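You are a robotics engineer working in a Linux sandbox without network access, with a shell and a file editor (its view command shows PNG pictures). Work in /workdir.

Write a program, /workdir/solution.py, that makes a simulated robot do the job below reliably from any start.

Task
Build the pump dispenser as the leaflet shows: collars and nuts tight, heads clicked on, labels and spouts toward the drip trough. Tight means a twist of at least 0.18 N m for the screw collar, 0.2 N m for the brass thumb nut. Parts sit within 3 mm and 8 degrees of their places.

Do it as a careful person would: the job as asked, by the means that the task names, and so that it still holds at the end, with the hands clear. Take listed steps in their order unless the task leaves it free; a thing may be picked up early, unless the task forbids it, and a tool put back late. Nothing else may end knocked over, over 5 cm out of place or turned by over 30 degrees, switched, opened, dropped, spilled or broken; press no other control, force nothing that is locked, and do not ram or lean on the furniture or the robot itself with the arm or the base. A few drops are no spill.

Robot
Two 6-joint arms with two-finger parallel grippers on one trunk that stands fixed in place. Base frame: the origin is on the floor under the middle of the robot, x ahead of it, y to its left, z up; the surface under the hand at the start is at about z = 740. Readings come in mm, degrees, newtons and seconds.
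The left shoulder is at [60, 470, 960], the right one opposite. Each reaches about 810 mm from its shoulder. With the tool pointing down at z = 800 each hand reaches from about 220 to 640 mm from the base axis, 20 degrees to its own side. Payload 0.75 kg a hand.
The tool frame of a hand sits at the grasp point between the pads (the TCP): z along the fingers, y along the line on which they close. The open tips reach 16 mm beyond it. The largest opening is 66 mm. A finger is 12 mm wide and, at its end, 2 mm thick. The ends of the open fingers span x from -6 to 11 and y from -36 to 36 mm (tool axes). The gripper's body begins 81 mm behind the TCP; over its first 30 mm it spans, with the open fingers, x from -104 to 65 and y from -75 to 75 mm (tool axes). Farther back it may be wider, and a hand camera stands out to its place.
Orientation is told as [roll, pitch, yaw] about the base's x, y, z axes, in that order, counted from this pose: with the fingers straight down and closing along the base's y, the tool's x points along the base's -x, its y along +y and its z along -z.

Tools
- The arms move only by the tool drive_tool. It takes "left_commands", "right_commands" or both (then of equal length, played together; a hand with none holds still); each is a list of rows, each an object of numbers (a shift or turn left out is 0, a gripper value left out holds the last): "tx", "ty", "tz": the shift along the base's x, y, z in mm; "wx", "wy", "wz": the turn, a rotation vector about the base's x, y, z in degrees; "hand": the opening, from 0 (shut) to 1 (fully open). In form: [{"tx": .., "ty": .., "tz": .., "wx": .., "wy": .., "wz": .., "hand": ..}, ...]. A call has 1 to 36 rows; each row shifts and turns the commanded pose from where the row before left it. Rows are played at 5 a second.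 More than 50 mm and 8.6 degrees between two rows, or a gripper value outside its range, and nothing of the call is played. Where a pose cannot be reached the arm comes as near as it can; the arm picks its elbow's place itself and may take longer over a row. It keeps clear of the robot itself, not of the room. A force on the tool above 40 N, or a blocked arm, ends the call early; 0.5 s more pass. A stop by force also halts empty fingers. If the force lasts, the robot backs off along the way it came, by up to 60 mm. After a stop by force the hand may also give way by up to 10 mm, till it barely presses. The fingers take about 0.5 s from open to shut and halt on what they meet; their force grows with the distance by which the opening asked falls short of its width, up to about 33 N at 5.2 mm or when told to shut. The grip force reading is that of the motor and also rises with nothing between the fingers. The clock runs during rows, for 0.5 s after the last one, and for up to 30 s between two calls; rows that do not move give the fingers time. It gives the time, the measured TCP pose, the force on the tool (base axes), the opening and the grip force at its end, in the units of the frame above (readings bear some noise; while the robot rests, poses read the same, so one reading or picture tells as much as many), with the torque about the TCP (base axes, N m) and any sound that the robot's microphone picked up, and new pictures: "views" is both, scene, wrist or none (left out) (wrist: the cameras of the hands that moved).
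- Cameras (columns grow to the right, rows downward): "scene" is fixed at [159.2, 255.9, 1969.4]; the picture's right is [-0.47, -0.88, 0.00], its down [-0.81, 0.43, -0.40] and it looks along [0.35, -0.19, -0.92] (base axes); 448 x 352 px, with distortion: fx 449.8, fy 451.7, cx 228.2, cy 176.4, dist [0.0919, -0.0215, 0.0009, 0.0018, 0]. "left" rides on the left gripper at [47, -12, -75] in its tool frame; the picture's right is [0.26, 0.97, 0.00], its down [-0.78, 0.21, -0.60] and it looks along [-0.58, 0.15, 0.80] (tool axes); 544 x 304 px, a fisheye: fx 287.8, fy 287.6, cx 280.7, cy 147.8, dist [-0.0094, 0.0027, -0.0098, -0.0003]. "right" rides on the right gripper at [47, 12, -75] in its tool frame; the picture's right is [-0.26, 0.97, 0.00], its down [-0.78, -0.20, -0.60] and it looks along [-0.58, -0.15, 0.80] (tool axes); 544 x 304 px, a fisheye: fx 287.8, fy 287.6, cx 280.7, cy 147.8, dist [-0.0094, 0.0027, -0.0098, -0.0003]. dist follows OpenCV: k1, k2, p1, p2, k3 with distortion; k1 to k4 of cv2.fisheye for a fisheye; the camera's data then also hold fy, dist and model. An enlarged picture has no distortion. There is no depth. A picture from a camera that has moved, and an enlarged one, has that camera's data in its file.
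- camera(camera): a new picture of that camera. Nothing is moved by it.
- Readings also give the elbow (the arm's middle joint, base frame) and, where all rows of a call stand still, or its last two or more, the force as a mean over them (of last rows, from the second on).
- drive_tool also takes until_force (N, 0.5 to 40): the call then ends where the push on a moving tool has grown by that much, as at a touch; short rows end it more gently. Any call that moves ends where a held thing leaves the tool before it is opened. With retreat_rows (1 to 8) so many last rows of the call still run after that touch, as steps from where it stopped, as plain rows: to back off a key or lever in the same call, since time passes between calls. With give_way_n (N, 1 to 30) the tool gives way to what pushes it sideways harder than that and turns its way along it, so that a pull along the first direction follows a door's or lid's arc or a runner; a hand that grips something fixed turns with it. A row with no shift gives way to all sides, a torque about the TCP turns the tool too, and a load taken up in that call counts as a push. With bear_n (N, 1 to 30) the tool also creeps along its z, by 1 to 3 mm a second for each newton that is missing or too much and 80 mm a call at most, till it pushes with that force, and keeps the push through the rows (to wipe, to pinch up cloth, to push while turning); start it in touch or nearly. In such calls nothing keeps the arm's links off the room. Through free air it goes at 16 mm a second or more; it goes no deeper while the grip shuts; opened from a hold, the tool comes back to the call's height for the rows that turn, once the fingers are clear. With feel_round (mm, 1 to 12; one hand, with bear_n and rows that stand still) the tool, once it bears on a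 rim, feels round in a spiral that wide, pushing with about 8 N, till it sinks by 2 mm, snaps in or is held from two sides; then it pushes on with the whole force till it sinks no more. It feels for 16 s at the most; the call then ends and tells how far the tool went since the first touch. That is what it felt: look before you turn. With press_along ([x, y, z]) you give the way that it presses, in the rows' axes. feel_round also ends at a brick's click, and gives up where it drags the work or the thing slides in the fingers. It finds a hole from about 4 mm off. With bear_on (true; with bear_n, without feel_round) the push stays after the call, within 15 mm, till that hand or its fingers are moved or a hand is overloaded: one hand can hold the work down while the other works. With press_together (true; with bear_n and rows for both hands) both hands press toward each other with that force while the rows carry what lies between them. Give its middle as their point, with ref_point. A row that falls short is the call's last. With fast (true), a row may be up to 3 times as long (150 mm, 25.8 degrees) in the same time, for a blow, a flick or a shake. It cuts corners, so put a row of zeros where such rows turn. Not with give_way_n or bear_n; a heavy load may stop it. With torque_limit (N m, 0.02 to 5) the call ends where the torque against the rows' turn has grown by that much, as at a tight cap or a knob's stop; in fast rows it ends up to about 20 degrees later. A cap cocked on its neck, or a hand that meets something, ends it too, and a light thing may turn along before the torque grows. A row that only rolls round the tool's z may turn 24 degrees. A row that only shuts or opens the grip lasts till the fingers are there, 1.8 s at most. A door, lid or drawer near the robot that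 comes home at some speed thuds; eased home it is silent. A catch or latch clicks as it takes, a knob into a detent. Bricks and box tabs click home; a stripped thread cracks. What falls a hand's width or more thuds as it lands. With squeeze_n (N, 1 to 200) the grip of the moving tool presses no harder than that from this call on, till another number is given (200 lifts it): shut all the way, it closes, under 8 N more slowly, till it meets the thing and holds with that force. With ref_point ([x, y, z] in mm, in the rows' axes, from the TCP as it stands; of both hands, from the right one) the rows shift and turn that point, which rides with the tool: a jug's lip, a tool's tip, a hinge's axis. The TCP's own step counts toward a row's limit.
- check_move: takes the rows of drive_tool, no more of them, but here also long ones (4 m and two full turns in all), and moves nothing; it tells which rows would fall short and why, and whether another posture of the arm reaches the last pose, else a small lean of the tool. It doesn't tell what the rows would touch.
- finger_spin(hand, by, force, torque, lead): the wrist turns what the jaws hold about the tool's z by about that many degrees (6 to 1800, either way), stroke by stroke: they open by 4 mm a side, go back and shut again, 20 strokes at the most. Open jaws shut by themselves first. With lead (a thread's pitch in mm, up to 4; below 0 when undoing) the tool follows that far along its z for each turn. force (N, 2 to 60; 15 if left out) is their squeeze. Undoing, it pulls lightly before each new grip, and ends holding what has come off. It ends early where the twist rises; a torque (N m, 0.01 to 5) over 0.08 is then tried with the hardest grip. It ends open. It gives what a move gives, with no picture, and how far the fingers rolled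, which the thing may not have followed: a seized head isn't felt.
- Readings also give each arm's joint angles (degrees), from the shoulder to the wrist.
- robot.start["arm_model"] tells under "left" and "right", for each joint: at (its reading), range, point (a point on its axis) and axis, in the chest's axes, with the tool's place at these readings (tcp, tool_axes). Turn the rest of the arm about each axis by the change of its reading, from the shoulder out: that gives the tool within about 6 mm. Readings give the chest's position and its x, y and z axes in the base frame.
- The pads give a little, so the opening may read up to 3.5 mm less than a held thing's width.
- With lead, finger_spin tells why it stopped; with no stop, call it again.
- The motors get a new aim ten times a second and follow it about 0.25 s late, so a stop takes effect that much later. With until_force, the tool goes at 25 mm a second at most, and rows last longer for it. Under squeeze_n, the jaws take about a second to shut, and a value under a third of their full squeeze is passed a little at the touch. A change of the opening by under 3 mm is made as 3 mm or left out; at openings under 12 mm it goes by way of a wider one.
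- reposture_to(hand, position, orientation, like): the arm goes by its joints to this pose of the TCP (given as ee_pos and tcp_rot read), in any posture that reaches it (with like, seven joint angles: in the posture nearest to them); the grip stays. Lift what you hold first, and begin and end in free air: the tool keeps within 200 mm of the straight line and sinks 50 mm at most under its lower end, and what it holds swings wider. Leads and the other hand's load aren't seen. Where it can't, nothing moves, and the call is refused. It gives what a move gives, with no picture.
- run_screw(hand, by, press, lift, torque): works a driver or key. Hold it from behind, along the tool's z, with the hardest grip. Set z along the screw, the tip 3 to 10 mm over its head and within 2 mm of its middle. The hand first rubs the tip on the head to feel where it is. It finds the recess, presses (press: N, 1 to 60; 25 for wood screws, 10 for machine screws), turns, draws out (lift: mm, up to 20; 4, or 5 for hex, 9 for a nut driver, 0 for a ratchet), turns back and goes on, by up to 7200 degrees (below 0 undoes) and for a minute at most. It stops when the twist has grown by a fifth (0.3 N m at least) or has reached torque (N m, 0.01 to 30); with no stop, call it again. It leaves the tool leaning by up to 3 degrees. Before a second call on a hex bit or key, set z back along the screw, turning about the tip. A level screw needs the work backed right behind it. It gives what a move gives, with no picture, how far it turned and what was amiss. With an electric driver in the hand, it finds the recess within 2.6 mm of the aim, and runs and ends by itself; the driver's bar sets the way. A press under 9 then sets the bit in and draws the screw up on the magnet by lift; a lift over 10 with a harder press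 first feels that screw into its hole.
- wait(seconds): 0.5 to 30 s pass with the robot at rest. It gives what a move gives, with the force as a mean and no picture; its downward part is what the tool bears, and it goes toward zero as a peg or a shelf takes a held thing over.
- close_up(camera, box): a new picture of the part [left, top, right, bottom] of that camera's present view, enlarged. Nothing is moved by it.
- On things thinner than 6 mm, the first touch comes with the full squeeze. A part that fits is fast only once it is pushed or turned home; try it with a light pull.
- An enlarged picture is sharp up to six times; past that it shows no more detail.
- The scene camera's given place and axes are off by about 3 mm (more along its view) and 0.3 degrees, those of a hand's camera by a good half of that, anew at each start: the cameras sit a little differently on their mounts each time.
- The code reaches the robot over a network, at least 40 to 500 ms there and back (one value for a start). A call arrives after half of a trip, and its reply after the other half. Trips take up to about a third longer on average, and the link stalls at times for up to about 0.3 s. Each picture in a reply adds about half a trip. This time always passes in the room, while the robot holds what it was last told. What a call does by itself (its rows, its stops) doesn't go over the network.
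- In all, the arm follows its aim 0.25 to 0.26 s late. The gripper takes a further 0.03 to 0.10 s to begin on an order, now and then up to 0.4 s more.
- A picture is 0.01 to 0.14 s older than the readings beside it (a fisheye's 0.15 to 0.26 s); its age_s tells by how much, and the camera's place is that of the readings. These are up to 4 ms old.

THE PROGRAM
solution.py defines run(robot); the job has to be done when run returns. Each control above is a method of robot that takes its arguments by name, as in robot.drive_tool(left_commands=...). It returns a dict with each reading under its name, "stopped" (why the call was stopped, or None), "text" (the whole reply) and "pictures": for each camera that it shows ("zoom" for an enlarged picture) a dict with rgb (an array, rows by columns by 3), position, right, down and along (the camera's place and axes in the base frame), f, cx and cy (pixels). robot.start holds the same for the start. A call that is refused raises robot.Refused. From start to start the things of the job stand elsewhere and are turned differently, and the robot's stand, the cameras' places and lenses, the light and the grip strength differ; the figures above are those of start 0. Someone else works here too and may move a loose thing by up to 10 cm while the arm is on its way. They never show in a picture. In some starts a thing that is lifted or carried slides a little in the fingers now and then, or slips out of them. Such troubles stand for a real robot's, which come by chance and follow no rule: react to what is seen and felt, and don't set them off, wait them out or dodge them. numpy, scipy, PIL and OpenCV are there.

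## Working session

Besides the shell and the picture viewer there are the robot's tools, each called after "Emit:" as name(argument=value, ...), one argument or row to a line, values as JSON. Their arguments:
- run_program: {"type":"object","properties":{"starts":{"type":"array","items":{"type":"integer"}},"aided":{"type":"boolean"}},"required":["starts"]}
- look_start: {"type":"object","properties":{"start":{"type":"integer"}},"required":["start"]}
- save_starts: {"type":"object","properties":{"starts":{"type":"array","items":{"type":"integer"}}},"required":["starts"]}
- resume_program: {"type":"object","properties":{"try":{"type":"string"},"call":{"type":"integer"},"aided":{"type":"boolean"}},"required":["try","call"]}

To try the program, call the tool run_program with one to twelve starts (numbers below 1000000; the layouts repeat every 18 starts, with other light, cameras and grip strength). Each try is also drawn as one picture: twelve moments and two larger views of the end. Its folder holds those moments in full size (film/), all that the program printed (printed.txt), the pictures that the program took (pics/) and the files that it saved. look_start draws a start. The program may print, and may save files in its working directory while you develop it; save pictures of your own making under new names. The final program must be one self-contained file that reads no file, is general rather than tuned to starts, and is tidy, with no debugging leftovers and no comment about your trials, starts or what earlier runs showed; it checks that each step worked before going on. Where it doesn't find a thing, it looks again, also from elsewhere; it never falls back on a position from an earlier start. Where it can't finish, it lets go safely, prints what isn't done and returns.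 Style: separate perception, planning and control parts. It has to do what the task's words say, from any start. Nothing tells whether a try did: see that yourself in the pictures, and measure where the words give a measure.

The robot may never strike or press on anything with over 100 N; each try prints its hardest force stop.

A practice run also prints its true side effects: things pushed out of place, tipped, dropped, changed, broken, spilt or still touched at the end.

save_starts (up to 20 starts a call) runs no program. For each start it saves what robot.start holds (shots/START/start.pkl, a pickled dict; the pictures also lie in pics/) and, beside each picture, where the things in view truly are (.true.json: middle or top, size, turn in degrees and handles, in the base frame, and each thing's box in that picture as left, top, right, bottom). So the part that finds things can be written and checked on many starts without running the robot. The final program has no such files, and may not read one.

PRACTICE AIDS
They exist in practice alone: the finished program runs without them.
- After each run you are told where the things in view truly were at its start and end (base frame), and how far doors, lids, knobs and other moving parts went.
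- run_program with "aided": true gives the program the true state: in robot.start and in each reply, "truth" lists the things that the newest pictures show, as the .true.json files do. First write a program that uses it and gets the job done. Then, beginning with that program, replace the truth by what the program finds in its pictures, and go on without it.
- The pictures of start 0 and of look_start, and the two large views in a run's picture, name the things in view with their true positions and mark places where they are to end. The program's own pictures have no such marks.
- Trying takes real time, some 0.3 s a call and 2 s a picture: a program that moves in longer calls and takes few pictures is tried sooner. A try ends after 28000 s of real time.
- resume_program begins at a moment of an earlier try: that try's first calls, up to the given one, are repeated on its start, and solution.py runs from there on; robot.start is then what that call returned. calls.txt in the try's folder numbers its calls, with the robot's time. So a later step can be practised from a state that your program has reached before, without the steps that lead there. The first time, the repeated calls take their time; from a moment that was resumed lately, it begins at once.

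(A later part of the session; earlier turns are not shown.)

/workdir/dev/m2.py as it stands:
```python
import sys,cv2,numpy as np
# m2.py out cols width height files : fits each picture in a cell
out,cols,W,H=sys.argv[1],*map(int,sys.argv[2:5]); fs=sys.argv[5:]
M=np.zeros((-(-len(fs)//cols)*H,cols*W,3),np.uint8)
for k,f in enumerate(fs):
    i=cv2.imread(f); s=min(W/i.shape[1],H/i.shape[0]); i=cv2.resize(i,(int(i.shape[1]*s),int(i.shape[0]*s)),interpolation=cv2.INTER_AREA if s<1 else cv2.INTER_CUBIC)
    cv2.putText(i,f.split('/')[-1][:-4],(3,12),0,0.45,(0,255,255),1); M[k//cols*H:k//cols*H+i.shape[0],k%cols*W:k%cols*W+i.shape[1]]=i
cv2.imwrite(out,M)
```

Emit:
run_program(
  starts=[159,160,155,151,110,111,112,113,120,121,122,125],
)

```text
start 159: the program ran to its end; ended at 1838 s after 911 calls; force stops 0; side effects: none; picture: runs/050_start159/film.png
truly, at the start (base frame, mm): dispenser stand middle [580.0, 83.0, 812.0], turned -90.0 degrees; drip trough middle [462.0, 54.0, 749.0], turned -106.0 degrees; shampoo flask middle [381.0, 250.0, 793.0], turned -71.0 degrees; dip tube middle [558.0, 380.0, 821.0], turned -98.0 degrees; conditioner flask middle [431.0, 319.0, 793.0], turned -101.0 degrees; dip tube middle [550.0, 320.0, 821.0], turned -98.0 degrees; body wash flask middle [400.0, 429.0, 793.0], turned -85.0 degrees; dip tube middle [541.0, 261.0, 821.0], turned -98.0 degrees; locking bar middle [714.0, -240.0, 762.0], turned -67.0 degrees; screw collar middle [330.0, -43.0, 748.0], turned -84.0 degrees; pump head middle [526.0, -157.0, 751.0], turned -81.0 degrees; screw collar middle [362.0, -136.0, 748.0], turned -110.0 degrees; pump head middle [435.0, -146.0, 751.0], turned -63.0 degrees; screw collar middle [434.0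, -264.0, 748.0], turned -119.0 degrees; pump head middle [572.0, -216.0, 751.0], turned -77.0 degrees; brass thumb nut middle [580.0, -323.0, 747.0], turned -115.0 degrees
truly, at the end (base frame, mm): dispenser stand middle [378.0, 166.0, 812.0], turned -82.0 degrees; drip trough middle [344.0, 162.0, 759.0], turned -82.0 degrees; shampoo flask middle [389.0, 234.0, 803.0], turned -83.0 degrees; dip tube middle [389.0, 234.0, 829.0], turned -141.0 degrees; conditioner flask middle [398.0, 169.0, 803.0], turned -83.0 degrees; body wash flask middle [408.0, 103.0, 803.0], turned -84.0 degrees; dip tube middle [408.0, 104.0, 829.0], turned -114.0 degrees; locking bar middle [398.0, 168.0, 866.0], turned 98.0 degrees; screw collar middle [408.0, 103.0, 853.0], turned -177.0 degrees; pump head middle [390.0, 101.0, 898.0], turned -82.0 degrees; screw collar middle [398.0, 169.0, 853.0], turned -33.0 degrees; pump head middle [380.0, 166.0, 897.0], turned -82.0 degrees; screw collar middle [389.0, 234.0, 853.0], turned -42.0 degrees; pump head middle [371.0, 231.0, 898.0], turned -81.0 degrees; brass thumb nut middle [414.0, 58.0, 878.0], turned 32.0 degrees; brass thumb nut middle [383.0, 280.0, 878.0], turned 137.0 degrees
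Trying again, as the screw collar is not where it was.
The dispenser is built.

start 160: the program ran to its end; ended at 1581 s after 961 calls; force stops 0; side effects: none; picture: runs/050_start160/film.png
truly, at the start (base frame, mm): dispenser stand middle [534.0, 94.0, 812.0], turned -93.0 degrees; drip trough middle [395.0, 141.0, 749.0], turned -87.0 degrees; shampoo flask middle [334.0, 169.0, 793.0], turned -79.0 degrees; dip tube middle [644.0, 432.0, 821.0], turned -97.0 degrees; conditioner flask middle [524.0, 310.0, 793.0], turned -106.0 degrees; dip tube middle [637.0, 372.0, 821.0], turned -97.0 degrees; body wash flask middle [458.0, 456.0, 793.0], turned -49.0 degrees; dip tube middle [630.0, 313.0, 821.0], turned -97.0 degrees; locking bar middle [629.0, -240.0, 762.0], turned -96.0 degrees; screw collar middle [343.0, -78.0, 748.0], turned -56.0 degrees; pump head middle [412.0, -7.0, 751.0], turned -66.0 degrees; screw collar middle [434.0, -119.0, 748.0], turned -66.0 degrees; pump head middle [510.0, -107.0, 751.0], turned -68.0 degrees; screw collar middle [544.0, -280.0, 748.0], turned -125.0 degrees; pump head middle [435.0, -229.0, 751.0], turned -87.0 degrees; brass thumb nut middle [340.0, -262.0, 747.0], turned -110.0 degrees
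truly, at the end (base frame, mm): dispenser stand middle [451.0, 249.0, 812.0], turned -83.0 degrees; drip trough middle [417.0, 246.0, 759.0], turned -83.0 degrees; shampoo flask middle [464.0, 317.0, 803.0], turned -84.0 degrees; dip tube middle [465.0, 317.0, 829.0], turned 52.0 degrees; conditioner flask middle [472.0, 252.0, 803.0], turned -83.0 degrees; body wash flask middle [480.0, 186.0, 803.0], turned -84.0 degrees; dip tube middle [480.0, 185.0, 829.0], turned 14.0 degrees; locking bar middle [471.0, 252.0, 866.0], turned -83.0 degrees; screw collar middle [480.0, 186.0, 853.0], turned -163.0 degrees; pump head middle [454.0, 249.0, 898.0], turned -83.0 degrees; screw collar middle [464.0, 317.0, 853.0], turned 27.0 degrees; pump head middle [447.0, 315.0, 898.0], turned -83.0 degrees; screw collar middle [472.0, 252.0, 853.0], turned -38.0 degrees; pump head middle [462.0, 183.0, 898.0], turned -83.0 degrees; brass thumb nut middle [485.0, 140.0, 878.0], turned 83.0 degrees; brass thumb nut middle [459.0, 363.0, 878.0], turned 47.0 degrees
Trying again, as the conditioner flask slipped out of the fingers.
Trying again, as the drip trough is not where it was.
The dispenser is built.

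start 155: the program ran to its end; ended at 1746 s after 1052 calls; force stops 0; side effects: none; picture: runs/050_start155/film.png
truly, at the start (base frame, mm): dispenser stand middle [601.0, 86.0, 812.0], turned -106.0 degrees; drip trough middle [420.0, 97.0, 749.0], turned -92.0 degrees; shampoo flask middle [341.0, 160.0, 793.0], turned -118.0 degrees; dip tube middle [617.0, 388.0, 821.0], turned -88.0 degrees; conditioner flask middle [533.0, 328.0, 793.0], turned -61.0 degrees; dip tube middle [619.0, 328.0, 821.0], turned -88.0 degrees; body wash flask middle [451.0, 304.0, 793.0], turned -85.0 degrees; dip tube middle [621.0, 268.0, 821.0], turned -88.0 degrees; locking bar middle [648.0, -272.0, 762.0], turned -65.0 degrees; screw collar middle [472.0, -71.0, 748.0], turned -74.0 degrees; pump head middle [589.0, -101.0, 751.0], turned -90.0 degrees; screw collar middle [372.0, -123.0, 748.0], turned -60.0 degrees; pump head middle [462.0, -121.0, 751.0], turned -89.0 degrees; screw collar middle [457.0, -223.0, 748.0], turned -127.0 degrees; pump head middle [484.0, -170.0, 751.0], turned -96.0 degrees; brass thumb nut middle [336.0, -213.0, 747.0], turned -127.0 degrees
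truly, at the end (base frame, mm): dispenser stand middle [401.0, 187.0, 812.0], turned -111.0 degrees; drip trough middle [370.0, 200.0, 759.0], turned 69.0 degrees; shampoo flask middle [445.0, 241.0, 803.0], turned -111.0 degrees; dip tube middle [445.0, 241.0, 829.0], turned -101.0 degrees; conditioner flask middle [421.0, 180.0, 803.0], turned -112.0 degrees; dip tube middle [421.0, 180.0, 829.0], turned 68.0 degrees; body wash flask middle [397.0, 118.0, 803.0], turned -112.0 degrees; dip tube middle [397.0, 118.0, 829.0], turned 105.0 degrees; locking bar middle [421.0, 179.0, 866.0], turned -111.0 degrees; screw collar middle [445.0, 241.0, 853.0], turned -65.0 degrees; pump head middle [380.0, 125.0, 897.0], turned -112.0 degrees; screw collar middle [397.0, 118.0, 853.0], turned 0.0 degrees; pump head middle [404.0, 187.0, 897.0], turned -113.0 degrees; screw collar middle [421.0, 180.0, 853.0], turned -110.0 degrees; pump head middle [428.0, 248.0, 897.0], turned -112.0 degrees; brass thumb nut middle [461.0, 284.0, 878.0], turned 39.0 degrees
The dispenser is built.

start 151: the program ran to its end; ended at 2268 s after 1116 calls; force stops 0; side effects: none; picture: runs/050_start151/film.png
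truly, at the start (base frame, mm): dispenser stand middle [605.0, -96.0, 812.0], turned -104.0 degrees; drip trough middle [431.0, -25.0, 749.0], turned -80.0 degrees; shampoo flask middle [428.0, 123.0, 793.0], turned -94.0 degrees; dip tube middle [647.0, 241.0, 821.0], turned -95.0 degrees; conditioner flask middle [523.0, 93.0, 793.0], turned -78.0 degrees; dip tube middle [642.0, 181.0, 821.0], turned -95.0 degrees; body wash flask middle [432.0, 302.0, 793.0], turned -74.0 degrees; dip tube middle [638.0, 121.0, 821.0], turned -95.0 degrees; locking bar middle [629.0, -406.0, 762.0], turned -89.0 degrees; screw collar middle [392.0, -246.0, 748.0], turned -60.0 degrees; pump head middle [491.0, -267.0, 751.0], turned -72.0 degrees; screw collar middle [345.0, -309.0, 748.0], turned -84.0 degrees; pump head middle [509.0, -331.0, 751.0], turned -63.0 degrees; screw collar middle [429.0, -336.0, 748.0], turned -80.0 degrees; pump head middle [484.0, -406.0, 751.0], turned -79.0 degrees; brass thumb nut middle [329.0, -380.0, 747.0], turned -84.0 degrees
truly, at the end (base frame, mm): dispenser stand middle [369.0, 151.0, 812.0], turned -96.0 degrees; drip trough middle [336.0, 155.0, 759.0], turned -96.0 degrees; shampoo flask middle [397.0, 214.0, 803.0], turned -98.0 degrees; dip tube middle [397.0, 214.0, 829.0], turned 7.0 degrees; conditioner flask middle [390.0, 148.0, 803.0], turned -97.0 degrees; dip tube middle [390.0, 148.0, 829.0], turned -144.0 degrees; body wash flask middle [384.0, 82.0, 803.0], turned -96.0 degrees; dip tube middle [384.0, 82.0, 829.0], turned -25.0 degrees; locking bar middle [390.0, 148.0, 866.0], turned 84.0 degrees; screw collar middle [384.0, 82.0, 853.0], turned -93.0 degrees; pump head middle [365.0, 84.0, 898.0], turned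 -95.0 degrees; screw collar middle [390.0, 148.0, 853.0], turned -164.0 degrees; pump head middle [378.0, 215.0, 897.0], turned -95.0 degrees; screw collar middle [397.0, 214.0, 853.0], turned -167.0 degrees; pump head middle [371.0, 150.0, 897.0], turned -97.0 degrees; brass thumb nut middle [378.0, 37.0, 878.0], turned -3.0 degrees
Trying again, as the drip trough is not where it was.
Trying again, as the body wash flask slipped out of the fingers.
Trying again, as the pump head does not sit right.
The dispenser is built.

start 110: the program ran to its end; ended at 1507 s after 912 calls; force stops 0; side effects: none; picture: runs/050_start110/film.png
truly, at the start (base frame, mm): dispenser stand middle [519.0, 119.0, 812.0], turned -85.0 degrees; drip trough middle [387.0, 90.0, 749.0], turned -62.0 degrees; shampoo flask middle [548.0, 372.0, 793.0], turned -76.0 degrees; dip tube middle [646.0, 431.0, 821.0], turned -89.0 degrees; conditioner flask middle [333.0, 358.0, 793.0], turned -67.0 degrees; dip tube middle [647.0, 371.0, 821.0], turned -89.0 degrees; body wash flask middle [386.0, 490.0, 793.0], turned -52.0 degrees; dip tube middle [648.0, 311.0, 821.0], turned -89.0 degrees; locking bar middle [637.0, -196.0, 762.0], turned -76.0 degrees; screw collar middle [400.0, -96.0, 748.0], turned -71.0 degrees; pump head middle [482.0, -94.0, 751.0], turned -93.0 degrees; screw collar middle [413.0, -165.0, 748.0], turned -80.0 degrees; pump head middle [481.0, -164.0, 751.0], turned -87.0 degrees; screw collar middle [487.0, -212.0, 748.0], turned -85.0 degrees; pump head middle [551.0, -210.0, 751.0], turned -80.0 degrees; brass thumb nut middle [419.0, -253.0, 747.0], turned -47.0 degrees
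truly, at the end (base frame, mm): dispenser stand middle [416.0, 208.0, 812.0], turned -86.0 degrees; drip trough middle [382.0, 207.0, 759.0], turned -86.0 degrees; shampoo flask middle [432.0, 276.0, 803.0], turned -87.0 degrees; dip tube middle [433.0, 276.0, 829.0], turned -58.0 degrees; conditioner flask middle [438.0, 210.0, 803.0], turned -86.0 degrees; dip tube middle [437.0, 210.0, 829.0], turned 25.0 degrees; body wash flask middle [442.0, 144.0, 803.0], turned -87.0 degrees; dip tube middle [442.0, 144.0, 829.0], turned 0.0 degrees; locking bar middle [437.0, 209.0, 866.0], turned -86.0 degrees; screw collar middle [432.0, 276.0, 853.0], turned 0.0 degrees; pump head middle [424.0, 143.0, 897.0], turned -86.0 degrees; screw collar middle [438.0, 210.0, 853.0], turned 166.0 degrees; pump head middle [414.0, 275.0, 897.0], turned -87.0 degrees; screw collar middle [442.0, 144.0, 853.0], turned 83.0 degrees; pump head middle [419.0, 212.0, 896.0], turned -97.0 degrees; brass thumb nut middle [445.0, 98.0, 878.0], turned 49.0 degrees
Trying again, as the drip trough is not where it was.
The dispenser is built.

start 111: the program ran to its end; ended at 1560 s after 935 calls; force stops 0; side effects: none; picture: runs/050_start111/film.png
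truly, at the start (base frame, mm): dispenser stand middle [586.0, 109.0, 812.0], turned -91.0 degrees; drip trough middle [419.0, 79.0, 749.0], turned -120.0 degrees; shampoo flask middle [476.0, 312.0, 793.0], turned -67.0 degrees; dip tube middle [660.0, 425.0, 821.0], turned -84.0 degrees; conditioner flask middle [383.0, 288.0, 793.0], turned -114.0 degrees; dip tube middle [666.0, 365.0, 821.0], turned -84.0 degrees; body wash flask middle [519.0, 458.0, 793.0], turned -75.0 degrees; dip tube middle [672.0, 305.0, 821.0], turned -84.0 degrees; locking bar middle [599.0, -230.0, 762.0], turned -96.0 degrees; screw collar middle [427.0, -58.0, 748.0], turned -101.0 degrees; pump head middle [557.0, -68.0, 751.0], turned -95.0 degrees; screw collar middle [375.0, -65.0, 748.0], turned -100.0 degrees; pump head middle [473.0, -137.0, 751.0], turned -134.0 degrees; screw collar middle [388.0, -184.0, 748.0], turned -125.0 degrees; pump head middle [455.0, -212.0, 751.0], turned -78.0 degrees; brass thumb nut middle [533.0, -282.0, 747.0], turned -128.0 degrees
truly, at the end (base frame, mm): dispenser stand middle [437.0, 212.0, 812.0], turned -87.0 degrees; drip trough middle [403.0, 211.0, 759.0], turned -87.0 degrees; shampoo flask middle [454.0, 279.0, 803.0], turned -88.0 degrees; dip tube middle [454.0, 279.0, 829.0], turned 16.0 degrees; conditioner flask middle [458.0, 213.0, 803.0], turned -89.0 degrees; dip tube middle [458.0, 213.0, 829.0], turned -153.0 degrees; body wash flask middle [460.0, 147.0, 803.0], turned -89.0 degrees; dip tube middle [460.0, 147.0, 829.0], turned 6.0 degrees; locking bar middle [458.0, 212.0, 866.0], turned -88.0 degrees; screw collar middle [454.0, 279.0, 853.0], turned -73.0 degrees; pump head middle [442.0, 146.0, 898.0],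 turned -88.0 degrees; screw collar middle [460.0, 147.0, 853.0], turned -64.0 degrees; pump head middle [436.0, 278.0, 897.0], turned -88.0 degrees; screw collar middle [458.0, 213.0, 853.0], turned -133.0 degrees; pump head middle [440.0, 213.0, 897.0], turned -89.0 degrees; brass thumb nut middle [463.0, 101.0, 878.0], turned 82.0 degrees
The dispenser is built.

start 112: the program ran to its end; ended at 1949 s after 1152 calls; force stops 0; side effects: none; picture: runs/050_start112/film.png
truly, at the start (base frame, mm): dispenser stand middle [580.0, 42.0, 812.0], turned -122.0 degrees; drip trough middle [393.0, 44.0, 749.0], turned -84.0 degrees; shampoo flask middle [374.0, 190.0, 793.0], turned -101.0 degrees; dip tube middle [596.0, 430.0, 821.0], turned -103.0 degrees; conditioner flask middle [564.0, 234.0, 793.0], turned -72.0 degrees; dip tube middle [582.0, 372.0, 821.0], turned -103.0 degrees; body wash flask middle [336.0, 383.0, 793.0], turned -79.0 degrees; dip tube middle [568.0, 313.0, 821.0], turned -103.0 degrees; locking bar middle [602.0, -252.0, 762.0], turned -82.0 degrees; screw collar middle [376.0, -132.0, 748.0], turned -83.0 degrees; pump head middle [519.0, -137.0, 751.0], turned -95.0 degrees; screw collar middle [445.0, -146.0, 748.0], turned -71.0 degrees; pump head middle [473.0, -209.0, 751.0], turned -104.0 degrees; screw collar middle [329.0, -241.0, 748.0], turned -73.0 degrees; pump head middle [513.0, -309.0, 751.0], turned -106.0 degrees; brass thumb nut middle [450.0, -362.0, 747.0], turned -94.0 degrees
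truly, at the end (base frame, mm): dispenser stand middle [431.0, 166.0, 812.0], turned -129.0 degrees; drip trough middle [404.0, 188.0, 759.0], turned 51.0 degrees; shampoo flask middle [489.0, 204.0, 803.0], turned -130.0 degrees; dip tube middle [447.0, 152.0, 829.0], turned -137.0 degrees; conditioner flask middle [447.0, 152.0, 803.0], turned -129.0 degrees; dip tube middle [405.0, 102.0, 829.0], turned -149.0 degrees; body wash flask middle [405.0, 102.0, 803.0], turned -131.0 degrees; dip tube middle [489.0, 204.0, 829.0], turned -131.0 degrees; locking bar middle [446.0, 153.0, 866.0], turned 51.0 degrees; screw collar middle [405.0, 102.0, 853.0], turned 154.0 degrees; pump head middle [433.0, 164.0, 899.0], turned -129.0 degrees; screw collar middle [489.0, 204.0, 853.0], turned -178.0 degrees; pump head middle [475.0, 216.0, 897.0], turned -128.0 degrees; screw collar middle [447.0, 152.0, 853.0], turned 106.0 degrees; pump head middle [391.0, 113.0, 898.0], turned -129.0 degrees; brass thumb nut middle [518.0, 240.0, 878.0], turned 14.0 degrees
Trying again, as the drip trough has turned in the fingers.
Trying again, as the pump head does not go in.
The dispenser is built.

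start 113: the program ran to its end; ended at 2000 s after 957 calls; force stops 0; side effects: none; picture: runs/050_start113/film.png
truly, at the start (base frame, mm): dispenser stand middle [520.0, 39.0, 812.0], turned -94.0 degrees; drip trough middle [404.0, 86.0, 749.0], turned -93.0 degrees; shampoo flask middle [478.0, 259.0, 793.0], turned -94.0 degrees; dip tube middle [646.0, 275.0, 821.0], turned -90.0 degrees; conditioner flask middle [339.0, 258.0, 793.0], turned -97.0 degrees; dip tube middle [646.0, 215.0, 821.0], turned -90.0 degrees; body wash flask middle [348.0, 332.0, 793.0], turned -83.0 degrees; dip tube middle [647.0, 155.0, 821.0], turned -90.0 degrees; locking bar middle [608.0, -258.0, 762.0], turned -82.0 degrees; screw collar middle [345.0, -108.0, 748.0], turned -69.0 degrees; pump head middle [635.0, -62.0, 751.0], turned -99.0 degrees; screw collar middle [383.0, -191.0, 748.0], turned -83.0 degrees; pump head middle [523.0, -167.0, 751.0], turned -58.0 degrees; screw collar middle [437.0, -199.0, 748.0], turned -89.0 degrees; pump head middle [513.0, -322.0, 751.0], turned -103.0 degrees; brass thumb nut middle [324.0, -294.0, 747.0], turned -79.0 degrees
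truly, at the end (base frame, mm): dispenser stand middle [449.0, 254.0, 812.0], turned -82.0 degrees; drip trough middle [416.0, 250.0, 759.0], turned -82.0 degrees; shampoo flask middle [461.0, 322.0, 803.0], turned -83.0 degrees; dip tube middle [461.0, 323.0, 829.0], turned 68.0 degrees; conditioner flask middle [470.0, 257.0, 803.0], turned -83.0 degrees; dip tube middle [470.0, 257.0, 829.0], turned 81.0 degrees; body wash flask middle [479.0, 192.0, 803.0], turned -83.0 degrees; dip tube middle [480.0, 192.0, 829.0], turned -9.0 degrees; locking bar middle [471.0, 257.0, 866.0], turned -82.0 degrees; screw collar middle [470.0, 257.0, 853.0], turned 25.0 degrees; pump head middle [452.0, 255.0, 898.0], turned -82.0 degrees; screw collar middle [479.0, 192.0, 853.0], turned -31.0 degrees; pump head middle [443.0, 321.0, 897.0], turned -82.0 degrees; screw collar middle [461.0, 322.0, 853.0], turned -14.0 degrees; pump head middle [462.0, 189.0, 897.0], turned -82.0 degrees; brass thumb nut middle [454.0, 368.0, 878.0], turned -78.0 degrees
The dispenser is built.

start 120: the program ran to its end; ended at 1062 s after 657 calls; force stops 0; side effects: none; picture: runs/050_start120/film.png
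truly, at the start (base frame, mm): dispenser stand middle [588.0, 26.0, 812.0], turned -67.0 degrees; drip trough middle [432.0, 11.0, 749.0], turned -101.0 degrees; shampoo flask middle [383.0, 222.0, 793.0], turned -64.0 degrees; dip tube middle [660.0, 373.0, 821.0], turned -120.0 degrees; conditioner flask middle [515.0, 229.0, 793.0], turned -116.0 degrees; dip tube middle [630.0, 321.0, 821.0], turned -120.0 degrees; body wash flask middle [490.0, 296.0, 793.0], turned -94.0 degrees; dip tube middle [600.0, 269.0, 821.0], turned -120.0 degrees; locking bar middle [695.0, -278.0, 762.0], turned -103.0 degrees; screw collar middle [387.0, -130.0, 748.0], turned -86.0 degrees; pump head middle [531.0, -148.0, 751.0], turned -109.0 degrees; screw collar middle [300.0, -76.0, 748.0], turned -113.0 degrees; pump head middle [451.0, -192.0, 751.0], turned -62.0 degrees; screw collar middle [355.0, -189.0, 748.0], turned -124.0 degrees; pump head middle [555.0, -308.0, 751.0], turned -85.0 degrees; brass thumb nut middle [396.0, -359.0, 747.0], turned -127.0 degrees
truly, at the end (base frame, mm): dispenser stand middle [393.0, 197.0, 812.0], turned -64.0 degrees; drip trough middle [362.0, 183.0, 759.0], turned -64.0 degrees; shampoo flask middle [398.0, 496.0, 762.0], turned -23.0 degrees; dip tube middle [660.0, 373.0, 821.0], turned -120.0 degrees; conditioner flask middle [585.0, 471.0, 793.0], turned -117.0 degrees; dip tube middle [630.0, 321.0, 821.0], turned -120.0 degrees; body wash flask middle [494.0, 369.0, 793.0], turned -92.0 degrees; dip tube middle [600.0, 269.0, 821.0], turned -120.0 degrees; locking bar middle [695.0, -278.0, 762.0], turned -103.0 degrees; screw collar middle [387.0, -130.0, 748.0], turned -86.0 degrees; pump head middle [531.0, -148.0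, 751.0], turned -109.0 degrees; screw collar middle [300.0, -76.0, 748.0], turned -113.0 degrees; pump head middle [451.0, -192.0, 751.0], turned -62.0 degrees; screw collar middle [355.0, -189.0, 748.0], turned -124.0 degrees; pump head middle [555.0, -308.0, 751.0], turned -85.0 degrees; brass thumb nut middle [396.0, -359.0, 747.0], turned -127.0 degrees
Trying again, as the shampoo flask slipped out of the fingers.
Trying again, as the shampoo flask is not where it was.
Trying again, as the shampoo flask is not where it was.
Trying again, as the shampoo flask is not where it was.
Trying again, as the shampoo flask is not where it was.
Trying again, as the shampoo flask is not where it was.
Trying again, as the shampoo flask is not where it was.
Trying again, as the shampoo flask is not where it was.
Trying again, as the shampoo flask is not where it was.
Trying again, as the shampoo flask is not where it was.
Trying again, as the shampoo flask is not where it was.
Trying again, as the shampoo flask is not where it was.
Trying again, as the shampoo flask is not where it was.
Trying again, as the shampoo flask is not where it was.
Trying again, as the shampoo flask is not where it was.
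Trying again, as the shampoo flask is not where it was.
Trying again, as the shampoo flask is not where it was.
Trying again, as the shampoo flask is not where it was.
Trying again, as the shampoo flask is not where it was.
Trying again, as the shampoo flask is not where it was.
FAILED Setback('the shampoo flask is not where it was')
Not done: shampoo flask, conditioner flask, body wash flask, dip tube, dip tube, dip tube, screw collar, screw collar, screw collar, locking bar, thumb nut, thumb nut, pump head, pump head, pump head.

start 121: the program ran to its end; ended at 1721 s after 953 calls; force stops 0; side effects: none; picture: runs/050_start121/film.png
truly, at the start (base frame, mm): dispenser stand middle [572.0, 30.0, 812.0], turned -93.0 degrees; drip trough middle [431.0, 65.0, 749.0], turned -97.0 degrees; shampoo flask middle [435.0, 236.0, 793.0], turned -69.0 degrees; dip tube middle [713.0, 344.0, 821.0], turned -104.0 degrees; conditioner flask middle [594.0, 311.0, 793.0], turned -81.0 degrees; dip tube middle [699.0, 286.0, 821.0], turned -104.0 degrees; body wash flask middle [454.0, 328.0, 793.0], turned -97.0 degrees; dip tube middle [685.0, 227.0, 821.0], turned -104.0 degrees; locking bar middle [644.0, -318.0, 762.0], turned -90.0 degrees; screw collar middle [455.0, -112.0, 748.0], turned -81.0 degrees; pump head middle [579.0, -145.0, 751.0], turned -86.0 degrees; screw collar middle [333.0, -133.0, 748.0], turned -123.0 degrees; pump head middle [560.0, -192.0, 751.0], turned -88.0 degrees; screw collar middle [340.0, -281.0, 748.0], turned -64.0 degrees; pump head middle [434.0, -291.0, 751.0], turned -73.0 degrees; brass thumb nut middle [527.0, -416.0, 747.0], turned -119.0 degrees
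truly, at the end (base frame, mm): dispenser stand middle [419.0, 192.0, 812.0], turned -90.0 degrees; drip trough middle [385.0, 193.0, 759.0], turned -90.0 degrees; shampoo flask middle [441.0, 258.0, 803.0], turned -91.0 degrees; dip tube middle [439.0, 127.0, 829.0], turned -91.0 degrees; conditioner flask middle [440.0, 192.0, 803.0], turned -92.0 degrees; dip tube middle [441.0, 192.0, 829.0], turned 149.0 degrees; body wash flask middle [440.0, 126.0, 803.0], turned -92.0 degrees; dip tube middle [441.0, 258.0, 829.0], turned -41.0 degrees; locking bar middle [441.0, 192.0, 866.0], turned -90.0 degrees; screw collar middle [441.0, 258.0, 853.0], turned -38.0 degrees; pump head middle [423.0, 192.0, 897.0], turned -91.0 degrees; screw collar middle [440.0, 126.0, 853.0], turned 96.0 degrees; pump head middle [421.0, 127.0, 897.0], turned -91.0 degrees; screw collar middle [440.0, 192.0, 853.0], turned -92.0 degrees; pump head middle [423.0, 259.0, 898.0], turned -91.0 degrees; brass thumb nut middle [441.0, 304.0, 878.0], turned 142.0 degrees
Trying again, as the conditioner flask slipped out of the fingers.
The dispenser is built.

start 122: the program ran to its end; ended at 1649 s after 1001 calls; force stops 0; side effects: none; picture: runs/050_start122/film.png
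truly, at the start (base frame, mm): dispenser stand middle [604.0, 134.0, 812.0], turned -117.0 degrees; drip trough middle [457.0, 246.0, 749.0], turned -93.0 degrees; shampoo flask middle [337.0, 256.0, 793.0], turned -85.0 degrees; dip tube middle [565.0, 463.0, 821.0], turned -68.0 degrees; conditioner flask middle [402.0, 339.0, 793.0], turned -96.0 degrees; dip tube middle [588.0, 407.0, 821.0], turned -68.0 degrees; body wash flask middle [418.0, 408.0, 793.0], turned -75.0 degrees; dip tube middle [611.0, 352.0, 821.0], turned -68.0 degrees; locking bar middle [619.0, -192.0, 762.0], turned -77.0 degrees; screw collar middle [316.0, 55.0, 748.0], turned -73.0 degrees; pump head middle [522.0, -58.0, 751.0], turned -94.0 degrees; screw collar middle [406.0, -94.0, 748.0], turned -63.0 degrees; pump head middle [414.0, -25.0, 751.0], turned -83.0 degrees; screw collar middle [349.0, -156.0, 748.0], turned -102.0 degrees; pump head middle [523.0, -142.0, 751.0], turned -64.0 degrees; brass thumb nut middle [391.0, -212.0, 747.0], turned -82.0 degrees
truly, at the end (base frame, mm): dispenser stand middle [432.0, 180.0, 812.0], turned -125.0 degrees; drip trough middle [405.0, 200.0, 759.0], turned -125.0 degrees; shampoo flask middle [487.0, 222.0, 803.0], turned -127.0 degrees; dip tube middle [449.0, 168.0, 829.0], turned 133.0 degrees; conditioner flask middle [449.0, 167.0, 803.0], turned -125.0 degrees; dip tube middle [487.0, 222.0, 829.0], turned -92.0 degrees; body wash flask middle [411.0, 114.0, 803.0], turned -127.0 degrees; dip tube middle [411.0, 114.0, 829.0], turned -144.0 degrees; locking bar middle [449.0, 167.0, 866.0], turned -125.0 degrees; screw collar middle [449.0, 167.0, 853.0], turned 99.0 degrees; pump head middle [396.0, 124.0, 898.0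], turned -124.0 degrees; screw collar middle [411.0, 114.0, 853.0], turned 61.0 degrees; pump head middle [434.0, 178.0, 898.0], turned -124.0 degrees; screw collar middle [487.0, 222.0, 853.0], turned -39.0 degrees; pump head middle [472.0, 232.0, 898.0], turned -124.0 degrees; brass thumb nut middle [513.0, 260.0, 878.0], turned 113.0 degrees
Trying again, as the drip trough slipped out of the fingers.
Trying again, as the drip trough is not where it was.
The dispenser is built.

start 125: the program ran to its end; ended at 1773 s after 905 calls; force stops 0; side effects: none; picture: runs/050_start125/film.png
truly, at the start (base frame, mm): dispenser stand middle [538.0, 57.0, 812.0], turned -96.0 degrees; drip trough middle [410.0, 49.0, 749.0], turned -84.0 degrees; shampoo flask middle [381.0, 220.0, 793.0], turned -126.0 degrees; dip tube middle [511.0, 450.0, 821.0], turned -56.0 degrees; conditioner flask middle [432.0, 307.0, 793.0], turned -70.0 degrees; dip tube middle [545.0, 400.0, 821.0], turned -56.0 degrees; body wash flask middle [423.0, 420.0, 793.0], turned -62.0 degrees; dip tube middle [578.0, 350.0, 821.0], turned -56.0 degrees; locking bar middle [637.0, -233.0, 762.0], turned -68.0 degrees; screw collar middle [368.0, -118.0, 748.0], turned -103.0 degrees; pump head middle [504.0, -135.0, 751.0], turned -84.0 degrees; screw collar middle [430.0, -148.0, 748.0], turned -51.0 degrees; pump head middle [529.0, -185.0, 751.0], turned -85.0 degrees; screw collar middle [449.0, -224.0, 748.0], turned -99.0 degrees; pump head middle [528.0, -283.0, 751.0], turned -89.0 degrees; brass thumb nut middle [458.0, -325.0, 747.0], turned -83.0 degrees
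truly, at the end (base frame, mm): dispenser stand middle [427.0, 192.0, 812.0], turned -95.0 degrees; drip trough middle [393.0, 196.0, 759.0], turned -95.0 degrees; shampoo flask middle [453.0, 256.0, 803.0], turned -96.0 degrees; dip tube middle [447.0, 190.0, 829.0], turned -83.0 degrees; conditioner flask middle [448.0, 190.0, 803.0], turned -96.0 degrees; dip tube middle [453.0, 255.0, 829.0], turned -64.0 degrees; body wash flask middle [442.0, 124.0, 803.0], turned -97.0 degrees; dip tube middle [442.0, 124.0, 829.0], turned -85.0 degrees; locking bar middle [448.0, 189.0, 866.0], turned -95.0 degrees; screw collar middle [442.0, 124.0, 853.0], turned -18.0 degrees; pump head middle [424.0, 125.0, 898.0], turned -95.0 degrees; screw collar middle [448.0, 190.0, 853.0], turned 154.0 degrees; pump head middle [429.0, 192.0, 897.0], turned -96.0 degrees; screw collar middle [453.0, 256.0, 853.0], turned -97.0 degrees; pump head middle [435.0, 257.0, 897.0], turned -95.0 degrees; brass thumb nut middle [457.0, 301.0, 878.0], turned -162.0 degrees
Trying again, as the pump head does not sit right.
The dispenser is built.
```

```bash
cd /workdir; awk '/STEP 15/,0' runs/050_start110/log.txt | grep -v "move\|opening" | cut -c1-190 | awk '/FINISH head/{n++} n>=2' | tail -50
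```

```text
 872  1450 FINISH head ck [ 0.1 -0.1  7.5]
 877  1456   > drive_tool  heard: snap
 881  1460   look 1.3s  head 0.59 d7.7/1.9 stand 0.72 d0.5/0.1 | tro91 rac80 bod73 con66 bar84 lea96 nut57 col52 col28 hea87 hea87
 881  1460   miss [ 0.4  0.3  0.1 -0.4 -1.4 -1.2] 
 881  1460   miss [ 0.4  0.3  0.1 -0.4 -1.4 -1.2] 
 881  1460 DONE head [ 0.4  0.3  0.1 -0.4 -1.4 -1.2]
 881  1460 STEP 17 ck
 881  1460   miss [-4.3 66.5  0.2 -0.4 -1.4 -1.2] 
 881  1460   miss [ -7.7 132.8   0.4   1.3  -1.6  -1.1] 
 881  1460   miss [ -60.4 -133.3 -146.3   -0.1   -0.1   66.8] 
 881  1460 PICK left head [387.   9. 740.] cost 1.1 tilt 0
 884  1467   look 0.5s  head 0.88 d0.6/0.2 | 
 886  1470   look 0.5s  head 0.88 d0.2/0.2 | 
 888  1472   look 0.3s  head 0.83 d0.3/0.1 | 
 890  1474   look 0.3s  head 0.84 d0.2/0.1 | 
 892  1477 INSERT head ck
 894  1480   look 0.8s  head 0.90 d0.2/0.3 stand 0.82 d1.7/0.5 tube 0.72 d0.6/0.5 | bod76 bar75 nut69 hea12
 895  1483   miss [ 0.4 -1.  16.6 -0.2 -0.2  0. ] 
 896  1483   look 0.6s  head 0.90 d0.1/0.1 stand -1.00 d0.7/0.2 tube 0.65 d0.1/0.2 | bod77 bar67 hea19
 898  1485   look 0.6s  head 0.90 d0.0/0.0 stand -1.00 d0.2/0.1 tube 0.61 d0.4/0.1 | bod74 bar66 hea18
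 900  1487   look 0.7s  head 0.85 d0.0/0.1 stand -1.00 d0.2/0.0 tube 0.63 d0.2/0.1 | bod78 bar65 hea17
 900  1487   miss [-0.2 -0.1 13.1  0.1 -0.2  0.1] 
 901  1490   miss [ 0.8 -0.7  7.  -0.4 -0.6 -0. ] 
 901  1490 FINISH head ck [ 0.2 -0.2  7.1]
 904  1493   > drive_tool  heard: snap
 908  1497   look 0.8s  head 0.88 d7.8/0.6 stand 0.78 d0.6/0.2 | bod83 bar75 nut64 hea10
 908  1497   miss [ 0.1 -0.2 -0.5  0.  -0.6 -0.4] 
 908  1497   miss [ 0.1 -0.2 -0.5  0.  -0.6 -0.4] 
 908  1497 DONE head [ 0.1 -0.2 -0.5  0.  -0.6 -0.4]
 908  1497 STEP 18 ck
 911  1502   look 1.1s  head 0.87 d1.3/0.3 head 0.64 d1.4/0.9 head 0.79 d1.1/0.5 | sta64 rac73 sha68 bod72 con59 bar74 lea96 nut67 nut74 col57 col46 col43
 911  1502   miss [ 0.8  0.6  0.1  1.4 -1.6 -0.9] 
 911  1502   miss [ 0.7  0.2 -0.  -0.5 -1.6 -2. ] 
 911  1502   miss [ 0.4  0.1  0.8 -0.2 -0.5 -0.1] 
 912  1506 END left [ 1.2  0.2 -0.2 -2.2 -1.9 -0.6  0.  -0.  -1.   2.   3.2  0. ] right [-1.4  0.1 -0.1  2.8  0.8 -1.5  0.  -0.1 -1.5  1.   0.5 -0. ]
```

```bash
cd /workdir; grep -v "move\|opening" runs/050_start120/log.txt | cut -c1-170 | awk '/slipped/{n++} n>=1' | head -32
```

```text
  28    55 SETBACK the shampoo flask slipped out of the fingers
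  28    55 RECOVER ck ['shamp']
  33    64   look 0.4s  | sta70 tro97 rac77 bod74 con80 bar93 lea99 tub74 tub78 tub73 hea85 hea94 hea94
  33    64   find shamp False [449. 363. 914.] 26 0
  48    64   look 0.2s  | sta75 tro95 rac71 bod77 con81 bar94 lea81 tub71 tub73 tub72 col67 col89 col88 hea90 hea93 hea92
  48    64   find shamp False [449. 363. 914.] 26 0
  50    77   look 0.3s  | sta70 rac83 bod69 con59 lea95
  50    77   find shamp 0.81 [507. 565. 762.] 85 90
  50    77 PICK left body [491. 295. 740.] cost 0.3 tilt 0
  54    92   look 0.4s  body 0.69 d1.8/0.6 | tro95 rac76 con76 tub61
  56    95   look 0.1s  body 0.63 d0.4/0.1 | tro94 rac74 con71 tub69
  58    98   look 0.1s  body 0.70 d0.4/0.1 | tro92 rac74 con68 tub83
  62   106   look 0.3s  body 0.74 d1.1/0.6 | tro92 rac72 sha83 lea91 tub67
  66   112   look 0.1s  body 0.71 d0.4/0.5 | tro92 rac73 sha80 lea82 tub69 tub58
  66   112 SETDOWN [495.8 368.2] 
  66   112 PICK left condi [515. 228. 740.] cost 0.2 tilt 0
  69   119   look 0.4s  condi 0.73 d0.7/0.3 | sta63 rac72 bod65 lea93 tub62
  71   122   look 0.1s  condi 0.69 d0.2/0.1 | sta73 rac78 bod52 lea94 tub72
  73   124   look 0.1s  condi 0.75 d0.3/0.1 | sta81 rac78 bod56 lea93 tub68
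  77   133   look 0.4s  condi 0.74 d3.3/1.3 | rac74 sha60
  81   139   look 0.1s  condi 0.72 d0.9/0.4 | rac71 sha66
  81   139 SETDOWN [586.2 469.3] 
  81   139 PICK left troug [431.  11. 740.] cost 1.1 tilt 0
  84   147   look 0.4s  troug 0.97 d1.5/0.5 | sta60 col85 col84 hea91
  86   150   look 0.1s  troug 0.96 d0.5/0.0 | sta66 col85 col79 hea89
  88   152   look 0.1s  troug 0.95 d0.1/0.1 | col80
  90   154   look 0.1s  troug 0.95 d0.2/0.1 | col76
  92   156   look 0.0s  troug 0.95 d0.1/0.0 | col74
  96   166   look 0.1s  troug 0.95 d1.9/0.4 | 
 100   173   look 0.2s  troug 0.97 d0.9/0.2 | 
 100   173 SETDOWN [355.9 470. ] 
 100   173 DRAG left [588.4  26.5 739.9] 23 [-131.1   95.2    0. ] tilt 48 y -1
```

```bash
cd /workdir; awk '/STEP 16/,/STEP 17/' runs/050_start110/log.txt | awk '/INSERT/,0' | cut -c1-150 | grep -v "look\|miss" | tail -14; rm -f view/a.png; P=runs/050_start110/ov; python dev/m2.py view/a.png 2 900 503 $P/881.jpg $P/911.jpg; cat src/i_fasten.py | sed -n 75,126p
```

```text
 870  1448   move l 3 err [ 0.   0.1  1.1 -0.   0.1  0.1]  
 872  1450   move l 9 touch err [ 0.1 -0.1  4.4 -0.3 -0.6  0.2] [0.8, 1.3, 6.7] tw -0.05
 872  1450 FINISH head ck [ 0.1 -0.1  7.5]
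 873  1451   move l 2 touch err [-0.9  1.4 -1.3  0.4  0.1 -0.1] [3.1, -2.3, 8.0] tw 0.00
 874  1452   move l 2 touch err [ 0.3  1.8 -1.6  0.3 -0.4 -0.1] [5.3, -4.4, 16.2] tw -0.00
 875  1454   move l 3 touch err [-1.1  0.7 -2.8  0.  -0.  -0. ] [5.7, -4.0, 20.9] tw 0.01
 876  1455   move l 9 touch err [-2.9  1.2 -8.3  0.8  0.4 -0.5] [3.9, -4.2, 18.0] tw -0.08
 877  1456   > drive_tool  heard: snap
 877  1456   move l 14 touch err [ -5.2   1.5 -12.5   0.9   1.   -0.4] [7.3, -6.0, 22.7] tw -0.10
 878  1457   move l 0 touch err [-0.1 -0.3 -0.1 -0.1 -0.1  0. ] [6.8, -3.5, 0.3] tw -0.05
 879  1458   opening 32 32.4 0.0
 880  1460   move l 59 err [-1.5 -0.6  0.7  0.2  0.2  0.2]  
 881  1460 DONE head [ 0.4  0.3  0.1 -0.4 -1.4 -1.2]
 881  1460 STEP 17 ck
        start, twists = self.hand.position, [0.0]
        while twists[-1] < self.kind.tight + self.RESERVE and self.hand.joints[5] > 15 + self.OVERRUN - WRIST_TURN:
            self.turn(6 if twists[-1] > self.SEATED else 15)
            twists.append(self.hand.twist - self.FRICTION)
            if np.linalg.norm((self.hand.position - start)[:2]) > 3 or np.greater(twists, self.SEATED).sum() > 4:
                break
        return max(twists)

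    def run(self):
        self.run_down()
        peaks = [self.tighten()]
        while peaks[-1] < self.kind.tight + self.RESERVE and len(peaks) < 6:
            self.wind_back()
            peaks.append(self.tighten())
        self.let_go()
        return max(peaks) > self.kind.tight


def rub_in(arm, place):
    """Slides a part round under light pressure, so that an edge that lies on a rail drops off it."""
    middle = shifted(arm.hand.pose, -place.miss(place.thing)[:3])
    strokes = [(-11, 0), (-11, -8), (9, -8), (9, 8), (-11, 8), (-2, 0)] @ place.pose[:3, :2].T
    arm.follow([arm.hand.readings_for(shifted(middle, stroke)) for stroke in strokes], 4, push=-3 * UP)
    arm.bear_down()
    arm.world.put(place.thing, place.host, place.thing.local, (2, 2, 3, 1.5, 4, 1))


def snaps_on(arm):
    """Presses down ever harder until a snap is heard."""
    for force in (14, 21, 28, 35, 42, 48):
        if "snap" in arm.heard or arm.hand.push > 32:
            break
        arm.bear_down(force)
    arm.bear_down()
    return "snap" in arm.heard


def press_with_fingertips(arm, head):
    """Presses on a head from above, for when it slips in the grip before it snaps."""
    def tool(height):
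        tips = (*head.position[:2], head.skin[:, 2].max() + height)
        return shifted(arm.hand.pose, tips - apply(arm.hand.pose, (4, 0, TIP_Z)))

    arm.go(tool(8), opening=3)
    arm.align(lambda: tool(8), [head], 1.0)
    arm.go(tool(-2), 6, push=TOUCH)
    snapped = snaps_on(arm)
    arm.go(tool(25), opening=head.handle.approach)
    arm.world.loosen(head, (1, 1, 4, 1, 1, 3))
    return snapped
```

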